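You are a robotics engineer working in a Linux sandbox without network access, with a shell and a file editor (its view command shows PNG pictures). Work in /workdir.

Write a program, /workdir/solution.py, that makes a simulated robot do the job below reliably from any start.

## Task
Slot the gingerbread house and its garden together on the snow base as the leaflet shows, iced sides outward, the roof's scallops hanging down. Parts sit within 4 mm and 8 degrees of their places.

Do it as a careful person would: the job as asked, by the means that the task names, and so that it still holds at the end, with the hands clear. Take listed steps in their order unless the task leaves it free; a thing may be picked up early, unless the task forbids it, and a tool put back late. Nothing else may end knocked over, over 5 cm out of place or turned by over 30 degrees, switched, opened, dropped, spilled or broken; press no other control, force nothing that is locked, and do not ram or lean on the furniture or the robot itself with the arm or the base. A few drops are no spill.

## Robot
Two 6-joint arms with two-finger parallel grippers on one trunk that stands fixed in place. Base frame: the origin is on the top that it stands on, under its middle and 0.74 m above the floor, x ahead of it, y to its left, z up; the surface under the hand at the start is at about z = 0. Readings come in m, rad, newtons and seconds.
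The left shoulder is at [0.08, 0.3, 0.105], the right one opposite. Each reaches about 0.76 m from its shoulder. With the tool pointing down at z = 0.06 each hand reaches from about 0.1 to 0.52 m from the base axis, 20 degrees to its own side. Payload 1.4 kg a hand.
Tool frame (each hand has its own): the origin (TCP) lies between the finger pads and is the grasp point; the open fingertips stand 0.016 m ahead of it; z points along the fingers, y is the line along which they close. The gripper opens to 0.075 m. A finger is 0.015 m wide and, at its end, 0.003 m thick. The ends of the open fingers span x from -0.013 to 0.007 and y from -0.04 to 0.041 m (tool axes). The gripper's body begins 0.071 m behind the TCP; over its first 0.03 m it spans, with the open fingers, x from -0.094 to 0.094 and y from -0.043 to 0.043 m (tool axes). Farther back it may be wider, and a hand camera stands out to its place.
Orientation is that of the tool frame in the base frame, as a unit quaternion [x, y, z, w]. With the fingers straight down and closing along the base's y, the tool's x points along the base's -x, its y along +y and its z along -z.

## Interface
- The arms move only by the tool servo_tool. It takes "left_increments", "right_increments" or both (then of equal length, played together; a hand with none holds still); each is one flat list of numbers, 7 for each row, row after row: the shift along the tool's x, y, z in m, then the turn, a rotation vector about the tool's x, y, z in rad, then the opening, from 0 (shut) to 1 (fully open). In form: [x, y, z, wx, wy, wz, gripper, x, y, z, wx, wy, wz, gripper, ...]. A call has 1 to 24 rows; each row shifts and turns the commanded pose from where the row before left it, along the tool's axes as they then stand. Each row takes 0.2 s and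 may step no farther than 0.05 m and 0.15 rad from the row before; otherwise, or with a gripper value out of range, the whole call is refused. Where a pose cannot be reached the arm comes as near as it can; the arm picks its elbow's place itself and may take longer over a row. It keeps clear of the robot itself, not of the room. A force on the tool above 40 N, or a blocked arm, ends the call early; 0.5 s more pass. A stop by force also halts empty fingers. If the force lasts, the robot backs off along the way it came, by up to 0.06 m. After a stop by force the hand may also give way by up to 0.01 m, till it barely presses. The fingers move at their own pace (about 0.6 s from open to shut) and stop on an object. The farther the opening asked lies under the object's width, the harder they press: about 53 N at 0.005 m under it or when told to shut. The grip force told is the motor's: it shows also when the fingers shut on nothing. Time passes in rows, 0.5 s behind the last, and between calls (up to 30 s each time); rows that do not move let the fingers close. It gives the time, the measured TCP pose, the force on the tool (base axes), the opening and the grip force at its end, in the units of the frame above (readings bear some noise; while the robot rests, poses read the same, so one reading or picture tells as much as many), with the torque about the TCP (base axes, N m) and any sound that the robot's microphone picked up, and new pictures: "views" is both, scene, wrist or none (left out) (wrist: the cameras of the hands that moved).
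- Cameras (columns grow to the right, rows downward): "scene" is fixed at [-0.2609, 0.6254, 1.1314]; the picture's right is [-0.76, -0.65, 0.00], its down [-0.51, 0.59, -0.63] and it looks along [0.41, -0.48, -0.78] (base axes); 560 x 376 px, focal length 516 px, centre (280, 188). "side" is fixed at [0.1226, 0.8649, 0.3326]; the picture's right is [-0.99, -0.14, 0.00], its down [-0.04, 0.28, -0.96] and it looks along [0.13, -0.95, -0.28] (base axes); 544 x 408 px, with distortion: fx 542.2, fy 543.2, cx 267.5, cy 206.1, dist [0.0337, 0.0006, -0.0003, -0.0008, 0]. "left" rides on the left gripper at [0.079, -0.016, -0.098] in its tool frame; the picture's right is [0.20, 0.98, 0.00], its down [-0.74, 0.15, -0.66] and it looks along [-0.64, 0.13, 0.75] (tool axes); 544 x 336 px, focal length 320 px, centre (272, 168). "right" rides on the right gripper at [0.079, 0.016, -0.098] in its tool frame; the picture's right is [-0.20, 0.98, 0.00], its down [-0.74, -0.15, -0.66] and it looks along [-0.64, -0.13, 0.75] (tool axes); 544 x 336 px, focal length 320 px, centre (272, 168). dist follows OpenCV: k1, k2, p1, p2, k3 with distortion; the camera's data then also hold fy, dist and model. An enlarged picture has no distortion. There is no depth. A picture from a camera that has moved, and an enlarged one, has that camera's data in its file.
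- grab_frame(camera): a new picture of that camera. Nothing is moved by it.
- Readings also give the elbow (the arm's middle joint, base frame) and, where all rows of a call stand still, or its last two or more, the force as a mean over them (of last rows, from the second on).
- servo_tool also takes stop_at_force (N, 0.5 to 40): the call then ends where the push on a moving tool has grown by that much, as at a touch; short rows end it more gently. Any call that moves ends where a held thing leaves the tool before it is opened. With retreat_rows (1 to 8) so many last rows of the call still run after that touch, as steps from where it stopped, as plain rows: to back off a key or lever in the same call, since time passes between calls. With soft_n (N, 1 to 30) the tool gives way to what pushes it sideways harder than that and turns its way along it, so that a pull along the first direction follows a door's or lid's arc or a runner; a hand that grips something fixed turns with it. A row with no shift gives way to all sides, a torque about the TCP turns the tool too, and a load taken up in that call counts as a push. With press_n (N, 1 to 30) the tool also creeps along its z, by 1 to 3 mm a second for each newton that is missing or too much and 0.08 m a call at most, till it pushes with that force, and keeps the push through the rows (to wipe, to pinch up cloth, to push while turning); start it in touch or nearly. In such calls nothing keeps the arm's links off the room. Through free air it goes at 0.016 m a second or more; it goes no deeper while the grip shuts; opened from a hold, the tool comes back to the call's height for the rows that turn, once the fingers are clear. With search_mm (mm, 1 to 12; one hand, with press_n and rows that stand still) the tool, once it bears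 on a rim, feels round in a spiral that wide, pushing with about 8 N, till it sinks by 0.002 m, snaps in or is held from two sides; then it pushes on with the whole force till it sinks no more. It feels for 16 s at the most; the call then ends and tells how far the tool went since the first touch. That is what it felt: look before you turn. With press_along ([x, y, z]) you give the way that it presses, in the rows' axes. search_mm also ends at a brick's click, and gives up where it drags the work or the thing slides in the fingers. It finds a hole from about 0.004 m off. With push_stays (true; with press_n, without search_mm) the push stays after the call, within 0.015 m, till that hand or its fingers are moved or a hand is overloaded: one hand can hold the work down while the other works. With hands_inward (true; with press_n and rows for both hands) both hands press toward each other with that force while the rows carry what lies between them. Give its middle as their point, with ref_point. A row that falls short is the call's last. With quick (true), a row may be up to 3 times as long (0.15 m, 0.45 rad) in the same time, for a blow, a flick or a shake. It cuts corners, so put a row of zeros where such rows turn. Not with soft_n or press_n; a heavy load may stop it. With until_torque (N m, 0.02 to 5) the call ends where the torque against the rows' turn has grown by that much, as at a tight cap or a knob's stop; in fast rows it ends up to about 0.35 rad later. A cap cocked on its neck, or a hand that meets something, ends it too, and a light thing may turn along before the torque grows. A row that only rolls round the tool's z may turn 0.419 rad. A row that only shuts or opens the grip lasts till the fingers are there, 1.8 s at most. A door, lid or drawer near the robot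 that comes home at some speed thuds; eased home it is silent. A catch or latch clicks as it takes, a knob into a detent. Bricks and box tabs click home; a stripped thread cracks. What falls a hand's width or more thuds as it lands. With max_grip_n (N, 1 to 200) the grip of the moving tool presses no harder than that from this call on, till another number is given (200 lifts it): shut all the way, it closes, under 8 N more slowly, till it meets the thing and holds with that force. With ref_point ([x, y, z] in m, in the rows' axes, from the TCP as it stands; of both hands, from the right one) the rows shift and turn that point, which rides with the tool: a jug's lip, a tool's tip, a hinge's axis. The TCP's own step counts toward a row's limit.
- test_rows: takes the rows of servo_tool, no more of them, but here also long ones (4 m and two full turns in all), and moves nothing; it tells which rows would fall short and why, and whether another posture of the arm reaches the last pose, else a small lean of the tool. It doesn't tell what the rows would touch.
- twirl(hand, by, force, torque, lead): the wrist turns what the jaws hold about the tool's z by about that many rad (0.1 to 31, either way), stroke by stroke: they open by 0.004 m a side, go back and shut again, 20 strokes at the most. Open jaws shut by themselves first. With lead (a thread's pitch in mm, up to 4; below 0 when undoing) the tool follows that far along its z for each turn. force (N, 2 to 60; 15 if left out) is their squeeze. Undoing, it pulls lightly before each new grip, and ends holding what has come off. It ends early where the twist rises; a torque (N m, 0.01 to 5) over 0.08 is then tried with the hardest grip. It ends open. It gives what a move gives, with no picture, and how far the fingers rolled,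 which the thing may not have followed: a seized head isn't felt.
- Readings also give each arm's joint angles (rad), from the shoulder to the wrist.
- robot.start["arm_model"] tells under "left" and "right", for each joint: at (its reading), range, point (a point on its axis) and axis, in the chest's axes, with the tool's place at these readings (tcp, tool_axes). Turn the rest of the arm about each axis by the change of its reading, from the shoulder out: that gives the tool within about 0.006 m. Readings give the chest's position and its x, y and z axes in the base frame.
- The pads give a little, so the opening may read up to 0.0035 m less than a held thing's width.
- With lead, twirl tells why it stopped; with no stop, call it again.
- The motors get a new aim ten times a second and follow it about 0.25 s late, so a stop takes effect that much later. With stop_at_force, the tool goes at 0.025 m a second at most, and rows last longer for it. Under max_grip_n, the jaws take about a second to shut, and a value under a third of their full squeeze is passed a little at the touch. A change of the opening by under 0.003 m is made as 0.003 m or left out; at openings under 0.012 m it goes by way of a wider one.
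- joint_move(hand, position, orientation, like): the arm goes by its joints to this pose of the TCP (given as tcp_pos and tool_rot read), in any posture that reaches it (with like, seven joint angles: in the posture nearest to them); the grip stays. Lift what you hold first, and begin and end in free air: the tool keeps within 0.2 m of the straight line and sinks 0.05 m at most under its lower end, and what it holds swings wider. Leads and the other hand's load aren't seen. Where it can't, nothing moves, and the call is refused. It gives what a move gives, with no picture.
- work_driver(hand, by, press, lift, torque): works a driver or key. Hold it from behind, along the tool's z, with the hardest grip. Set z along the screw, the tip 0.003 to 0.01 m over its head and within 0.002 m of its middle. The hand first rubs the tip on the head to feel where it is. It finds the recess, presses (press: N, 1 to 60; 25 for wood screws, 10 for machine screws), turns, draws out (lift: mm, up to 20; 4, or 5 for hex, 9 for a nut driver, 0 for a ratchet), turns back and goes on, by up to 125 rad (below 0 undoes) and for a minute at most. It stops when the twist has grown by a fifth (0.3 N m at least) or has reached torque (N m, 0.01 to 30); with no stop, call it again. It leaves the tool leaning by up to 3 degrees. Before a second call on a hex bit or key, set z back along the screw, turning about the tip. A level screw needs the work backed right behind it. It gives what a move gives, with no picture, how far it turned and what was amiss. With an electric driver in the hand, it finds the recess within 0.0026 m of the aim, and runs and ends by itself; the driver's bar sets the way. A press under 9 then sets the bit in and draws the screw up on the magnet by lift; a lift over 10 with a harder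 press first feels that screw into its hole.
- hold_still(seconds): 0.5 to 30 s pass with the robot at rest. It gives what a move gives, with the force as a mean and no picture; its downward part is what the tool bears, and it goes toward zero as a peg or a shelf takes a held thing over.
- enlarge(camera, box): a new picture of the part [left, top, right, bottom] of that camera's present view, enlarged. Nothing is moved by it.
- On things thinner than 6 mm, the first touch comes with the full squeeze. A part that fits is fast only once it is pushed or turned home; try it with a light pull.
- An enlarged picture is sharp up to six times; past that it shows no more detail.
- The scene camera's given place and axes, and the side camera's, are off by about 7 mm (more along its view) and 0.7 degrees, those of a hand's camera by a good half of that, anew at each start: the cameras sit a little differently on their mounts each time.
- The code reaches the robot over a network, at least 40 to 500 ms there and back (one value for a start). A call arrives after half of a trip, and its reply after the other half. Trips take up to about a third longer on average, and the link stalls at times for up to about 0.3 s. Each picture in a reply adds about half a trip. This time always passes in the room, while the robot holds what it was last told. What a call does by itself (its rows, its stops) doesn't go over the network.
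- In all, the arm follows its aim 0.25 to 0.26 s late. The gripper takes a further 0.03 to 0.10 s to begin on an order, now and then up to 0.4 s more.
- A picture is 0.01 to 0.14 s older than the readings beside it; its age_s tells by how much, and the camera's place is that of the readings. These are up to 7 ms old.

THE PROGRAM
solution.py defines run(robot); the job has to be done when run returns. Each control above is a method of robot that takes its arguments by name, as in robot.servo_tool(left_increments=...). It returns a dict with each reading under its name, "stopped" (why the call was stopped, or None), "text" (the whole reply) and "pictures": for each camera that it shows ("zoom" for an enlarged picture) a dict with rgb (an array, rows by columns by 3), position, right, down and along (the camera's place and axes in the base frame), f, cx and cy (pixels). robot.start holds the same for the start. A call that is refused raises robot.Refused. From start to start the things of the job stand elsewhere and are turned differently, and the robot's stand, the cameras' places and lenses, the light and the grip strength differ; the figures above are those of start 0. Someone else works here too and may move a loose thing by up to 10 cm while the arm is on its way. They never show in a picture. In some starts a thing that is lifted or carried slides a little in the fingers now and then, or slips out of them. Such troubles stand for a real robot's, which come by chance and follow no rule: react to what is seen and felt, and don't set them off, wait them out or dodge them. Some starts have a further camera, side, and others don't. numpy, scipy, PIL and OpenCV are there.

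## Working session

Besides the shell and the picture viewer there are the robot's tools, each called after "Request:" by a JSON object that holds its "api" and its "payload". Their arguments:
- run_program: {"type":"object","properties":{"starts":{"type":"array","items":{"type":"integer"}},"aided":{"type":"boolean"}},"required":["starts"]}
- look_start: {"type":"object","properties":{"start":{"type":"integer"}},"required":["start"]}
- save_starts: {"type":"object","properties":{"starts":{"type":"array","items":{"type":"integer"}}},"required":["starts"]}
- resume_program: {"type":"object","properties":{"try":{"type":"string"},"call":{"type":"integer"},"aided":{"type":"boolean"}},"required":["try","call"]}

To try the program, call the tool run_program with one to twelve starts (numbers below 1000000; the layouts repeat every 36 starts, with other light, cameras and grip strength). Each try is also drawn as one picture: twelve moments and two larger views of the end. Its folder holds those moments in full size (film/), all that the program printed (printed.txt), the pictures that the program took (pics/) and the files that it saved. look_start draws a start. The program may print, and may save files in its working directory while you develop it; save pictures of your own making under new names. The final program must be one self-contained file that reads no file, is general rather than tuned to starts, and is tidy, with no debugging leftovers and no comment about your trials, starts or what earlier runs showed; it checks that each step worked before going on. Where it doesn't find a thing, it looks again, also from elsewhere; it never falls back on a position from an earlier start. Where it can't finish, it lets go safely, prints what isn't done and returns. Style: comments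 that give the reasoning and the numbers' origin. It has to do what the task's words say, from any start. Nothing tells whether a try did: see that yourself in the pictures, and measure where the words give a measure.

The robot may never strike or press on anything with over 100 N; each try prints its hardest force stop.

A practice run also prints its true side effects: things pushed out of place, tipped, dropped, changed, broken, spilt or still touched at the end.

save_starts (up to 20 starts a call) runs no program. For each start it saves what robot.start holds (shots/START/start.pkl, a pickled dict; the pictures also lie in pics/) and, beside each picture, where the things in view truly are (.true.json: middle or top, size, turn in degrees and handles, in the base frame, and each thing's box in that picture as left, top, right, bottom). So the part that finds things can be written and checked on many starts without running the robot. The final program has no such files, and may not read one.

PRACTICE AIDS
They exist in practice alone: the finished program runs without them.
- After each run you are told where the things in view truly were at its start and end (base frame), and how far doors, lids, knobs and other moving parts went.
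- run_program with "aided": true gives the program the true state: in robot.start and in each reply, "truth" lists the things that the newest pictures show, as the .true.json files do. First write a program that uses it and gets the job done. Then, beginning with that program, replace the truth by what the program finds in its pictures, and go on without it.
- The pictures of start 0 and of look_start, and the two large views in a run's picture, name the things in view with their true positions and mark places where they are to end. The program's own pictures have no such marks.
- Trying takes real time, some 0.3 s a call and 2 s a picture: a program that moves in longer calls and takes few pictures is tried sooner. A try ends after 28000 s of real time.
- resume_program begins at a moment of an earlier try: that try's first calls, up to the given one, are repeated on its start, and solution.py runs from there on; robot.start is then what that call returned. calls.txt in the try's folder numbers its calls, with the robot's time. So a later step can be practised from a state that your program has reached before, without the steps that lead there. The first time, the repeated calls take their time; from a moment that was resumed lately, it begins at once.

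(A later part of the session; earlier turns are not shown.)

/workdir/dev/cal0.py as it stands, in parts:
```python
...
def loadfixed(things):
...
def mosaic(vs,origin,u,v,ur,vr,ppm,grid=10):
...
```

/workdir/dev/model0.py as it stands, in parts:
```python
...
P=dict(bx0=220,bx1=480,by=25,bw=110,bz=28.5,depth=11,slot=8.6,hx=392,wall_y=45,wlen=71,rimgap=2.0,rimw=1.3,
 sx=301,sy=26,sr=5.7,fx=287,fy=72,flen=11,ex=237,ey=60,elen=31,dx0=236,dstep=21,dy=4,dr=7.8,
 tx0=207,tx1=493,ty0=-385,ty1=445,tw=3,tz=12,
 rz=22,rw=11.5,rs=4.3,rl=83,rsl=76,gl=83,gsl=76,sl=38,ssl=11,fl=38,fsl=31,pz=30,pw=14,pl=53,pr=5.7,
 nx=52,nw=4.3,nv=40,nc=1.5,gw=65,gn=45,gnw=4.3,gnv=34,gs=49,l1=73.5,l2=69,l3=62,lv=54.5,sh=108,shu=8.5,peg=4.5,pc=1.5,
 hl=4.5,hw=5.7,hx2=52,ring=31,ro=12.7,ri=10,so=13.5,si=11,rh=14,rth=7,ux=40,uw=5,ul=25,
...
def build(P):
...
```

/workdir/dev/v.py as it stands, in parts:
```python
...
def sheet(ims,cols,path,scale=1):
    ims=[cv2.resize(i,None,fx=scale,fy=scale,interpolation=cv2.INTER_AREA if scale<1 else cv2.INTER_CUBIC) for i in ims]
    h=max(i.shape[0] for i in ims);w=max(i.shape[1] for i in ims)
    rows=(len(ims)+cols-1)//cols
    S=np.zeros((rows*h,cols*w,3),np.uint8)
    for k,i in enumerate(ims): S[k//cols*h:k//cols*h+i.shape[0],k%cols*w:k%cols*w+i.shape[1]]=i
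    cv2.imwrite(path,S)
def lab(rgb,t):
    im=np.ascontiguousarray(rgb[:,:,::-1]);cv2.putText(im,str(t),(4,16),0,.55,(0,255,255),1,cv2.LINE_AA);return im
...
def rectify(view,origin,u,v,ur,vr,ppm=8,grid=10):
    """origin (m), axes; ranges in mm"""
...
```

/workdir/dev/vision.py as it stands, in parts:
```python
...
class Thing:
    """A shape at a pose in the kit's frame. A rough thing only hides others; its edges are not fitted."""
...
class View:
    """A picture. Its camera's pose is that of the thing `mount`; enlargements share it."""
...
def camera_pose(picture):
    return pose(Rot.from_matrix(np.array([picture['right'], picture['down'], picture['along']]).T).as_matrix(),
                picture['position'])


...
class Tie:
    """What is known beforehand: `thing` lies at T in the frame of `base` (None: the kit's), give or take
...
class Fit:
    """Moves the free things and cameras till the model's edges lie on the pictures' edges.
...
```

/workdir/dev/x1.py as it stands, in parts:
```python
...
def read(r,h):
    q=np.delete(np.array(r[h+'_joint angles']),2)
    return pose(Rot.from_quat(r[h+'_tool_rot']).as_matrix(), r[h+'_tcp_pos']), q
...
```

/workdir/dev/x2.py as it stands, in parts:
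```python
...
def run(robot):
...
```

Request:
{"api": "run_program", "payload": {"starts": [11]}}

```text
start 11: the program ran to its end; ended at 504 s after 254 calls; force stops 0; side effects: none; picture: runs/009_start11/film.png
truly, at the start (base frame, m): gingerbread side wall middle [0.24, 0.25, 0.047], turned -90.0 degrees; gingerbread side wall middle [0.31, 0.25, 0.047], turned -90.0 degrees; gingerbread door gable middle [0.4, -0.2, 0.071], turned -90.0 degrees; gingerbread window gable middle [0.475, -0.2, 0.071], turned -90.0 degrees; gingerbread roof panel middle [0.39, 0.25, 0.045], turned -90.0 degrees; gingerbread roof panel middle [0.465, 0.25, 0.045], turned -90.0 degrees; gingerbread ridge strip middle [0.3, 0.392, 0.026], turned -90.0 degrees; gingerbread chimney middle [0.405, -0.424, 0.01], turned 173.0 degrees; gumdrop middle [0.486, -0.404, 0.011], turned -45.0 degrees; peppermint stick middle [0.385, -0.345, 0.042], turned -90.0 degrees; gingerbread fence middle [0.24, -0.155, 0.03], turned -90.0 degrees; gumdrop middle [0.271, -0.27, 0.02], turned 141.0 degrees; peppermint stick middle [0.455, -0.345, 0.042], turned -90.0 degrees; gingerbread fence middle [0.24, -0.245, 0.03], turned -90.0 degrees; gingerbread fir tree middle [0.32, -0.155, 0.05], turned -90.0 degrees; gingerbread man middle [0.32, -0.24, 0.047], turned -90.0 degrees
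truly, at the end (base frame, m): gingerbread side wall middle [0.24, 0.25, 0.047], turned -90.0 degrees; gingerbread side wall middle [0.31, 0.25, 0.047], turned -90.0 degrees; gingerbread door gable middle [0.4, -0.2, 0.071], turned -90.0 degrees; gingerbread window gable middle [0.475, -0.2, 0.071], turned -90.0 degrees; gingerbread roof panel middle [0.39, 0.25, 0.045], turned -90.0 degrees; gingerbread roof panel middle [0.465, 0.25, 0.045], turned -90.0 degrees; gingerbread ridge strip middle [0.3, 0.392, 0.026], turned -90.0 degrees; gingerbread chimney middle [0.405, -0.424, 0.01], turned 173.0 degrees; gumdrop middle [0.486, -0.404, 0.011], turned -45.0 degrees; peppermint stick middle [0.385, -0.345, 0.042], turned -90.0 degrees; gingerbread fence middle [0.24, -0.155, 0.03], turned -90.0 degrees; gumdrop middle [0.271, -0.27, 0.02], turned 141.0 degrees; peppermint stick middle [0.455, -0.345, 0.042], turned -90.0 degrees; gingerbread fence middle [0.24, -0.245, 0.03], turned -90.0 degrees; gingerbread fir tree middle [0.32, -0.155, 0.05], turned -90.0 degrees; gingerbread man middle [0.32, -0.24, 0.047], turned -90.0 degrees
left 1.8 err mm [ -6.9  -3.9 -11.5] deg [-0.9745  1.3994  0.0948] dq [  3.     -15.8355  54.6031 -13.7615 -11.7963  14.    ] F [1.5, -0.4, 2.9] None
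right 3.7 err mm [-4.5  3.3 -4.3] deg [ 1.0044  1.9831 -0.2055] dq [  2.      10.1645  -3.3969  26.2385 -11.7963  14.    ] F [2.1, -0.1, 3.1] None
no alongy2 [ 0.597   0.1962  2.4986 -1.124   0.5149 -2.3556]
left 284.8 err mm [-5.4 -2.9 -9.5] deg [ 0.142   1.0298 -1.8863] dq [ 11.5213 -11.7424  40.9007 -12.5965 -13.903  -15.8515] F [1.5, -1.5, 2.5] None
right 500.5 err mm [1.6 5.1 0.8] deg [ 1.9769  0.8996 -0.8771] dq [ -2.4787  13.2576  -9.0993  -0.5965 -24.903   31.1485] F [1.1, 2.1, 2.3] None
```

```bash
cd /workdir/dev && python3 - <<'E'
from cal0 import *
from model0 import *
import json
exec(open('x1.py').read())
P.update(json.load(open('P.json')));P.update(rimgap=2.5,rimw=1.5,pr=5.75,tx1=490)
things=build(P)
o=loadfixed(things)
log=pickle.load(open('../runs/009_start11/log.pkl','rb'))
cam=o[11,'sc'][0][0].mount
ims=[]
for l in log:
    if l[1]=='scene':
        T,q=read(l[3],'left');print(l[0],l[3]['left_opening'])
        v=View(l[2],cam);v.rgb=(255*(v.rgb/255.)**.6).astype(np.uint8)
        u=T[:3,1] if 'alongx' in l[0] else T[:3,0]
        if l[0][-1]=='w': ims.append(rectify(v,T[:3,3],T[:3,2],u,(-330,30),(-140,120),1.5,20))
        else: ims.append(rectify(v,T[:3,3],T[:3,2],u,(-140,35),(-70,60) if 'alongx' in l[0] else (-105,25),3.1,10))
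sheet(ims,3,'/tmp/c.png')
log6=pickle.load(open('../runs/006_start11/log.pkl','rb'))
ps=[l[2] for l in log6 if l[0]=='tree']
c=Thing('cam',None,camera_pose(ps[0]));T0=c.T.copy();vs=[View(p,c) for p in ps]
tie=[Tie(c,None,T0,[.007,.007,.007,.04,.04,.04])]
Fit([(vs[0],things)],[c],tie).run(40);Fit([(v,things) for v in vs[1:]],[c],tie).run(5)
for v in vs: v.rgb=(255*(v.rgb/255.)**.6).astype(np.uint8)
a=mosaic(vs,(.3165,-.155,.012),(0,-1,0),(0,0,1),(-32,32),(5,80),7,5);b=mosaic(vs,(.3165,-.24,.012),(0,-1,0),(0,0,1),(-32,32),(5,80),7,5)
own=[lab((255*(l[2]['rgb']/255.)**.6).astype(np.uint8),l[0]) for l in log if l[1]=='left' and l[0].startswith('alongx')]
sheet([a,b]+own[::2],2,'/tmp/d.png')
E
```

```text
11 sc [-0.0047  0.0034 -0.0037  0.0054  0.0073 -0.0087] (4389, 0.8626110731373889)
11 sd [-0.0005 -0.0021  0.0035 -0.0026 -0.0023 -0.0053] (4207, 0.8523888756833848)
18 sc [0.0081 0.0002 0.01   0.0013 0.0002 0.0097] (4357, 0.8829469818682579)
18 sd [ 0.0043 -0.0013 -0.0024 -0.0043  0.0026  0.0007] (4338, 0.7256800368833564)
alongx1 0.075
alongxw 0.075
alongx0 0.0
alongy1 0.075
alongyw 0.075
alongy0 0.0
```

View /tmp/c.png

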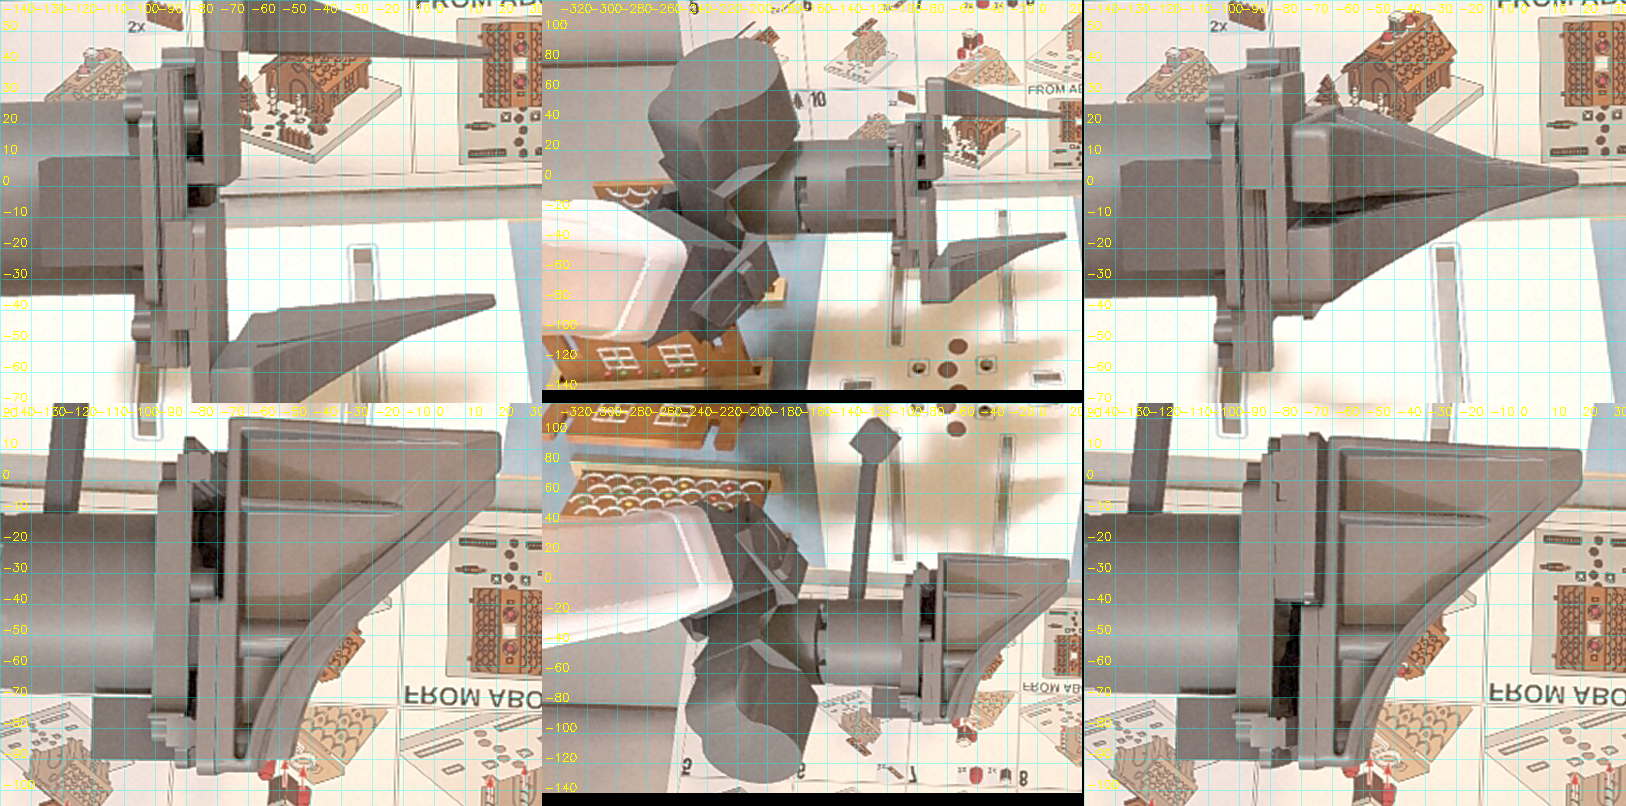

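View /tmp/d.png

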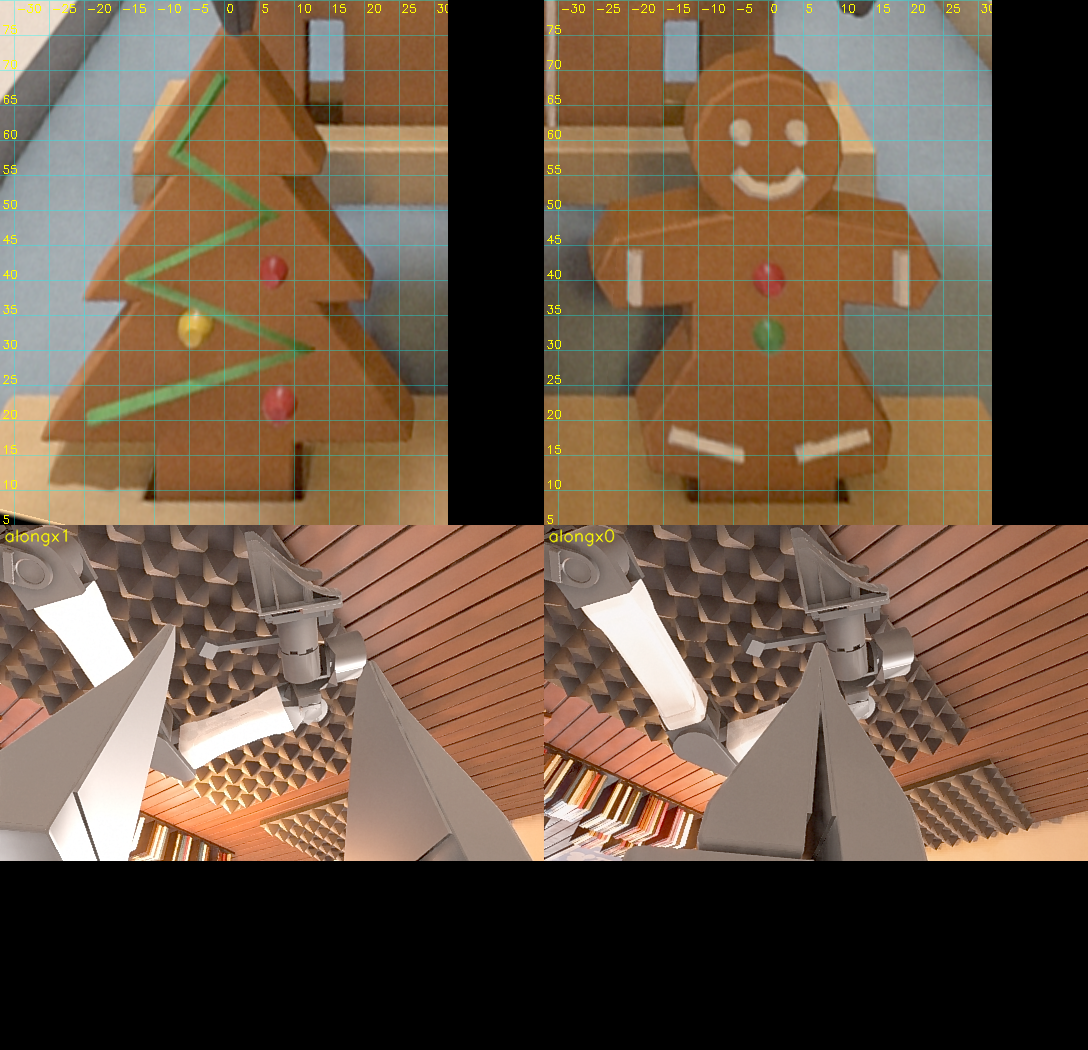

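```bash
cd /workdir; ls; ls dev runs; wc -l dev/*.py
```

```text
dev
pics
runs
shots
solution.py
start0
dev:
P.json
cal0.py
cal1.py
cam11.pkl
kin.py
kin0.py
model0.py
shape.py
t.py
v.py
vision.py
x1.py
x2.py

runs:
002_start1
003_start0
005_start11
006_start11
007_start11
008_start11
008_start18
009_start11
   26 dev/cal0.py
   44 dev/cal1.py
   64 dev/kin.py
   36 dev/kin0.py
   62 dev/model0.py
  142 dev/shape.py
   14 dev/t.py
   35 dev/v.py
  295 dev/vision.py
   61 dev/x1.py
   45 dev/x2.py
  824 total
```

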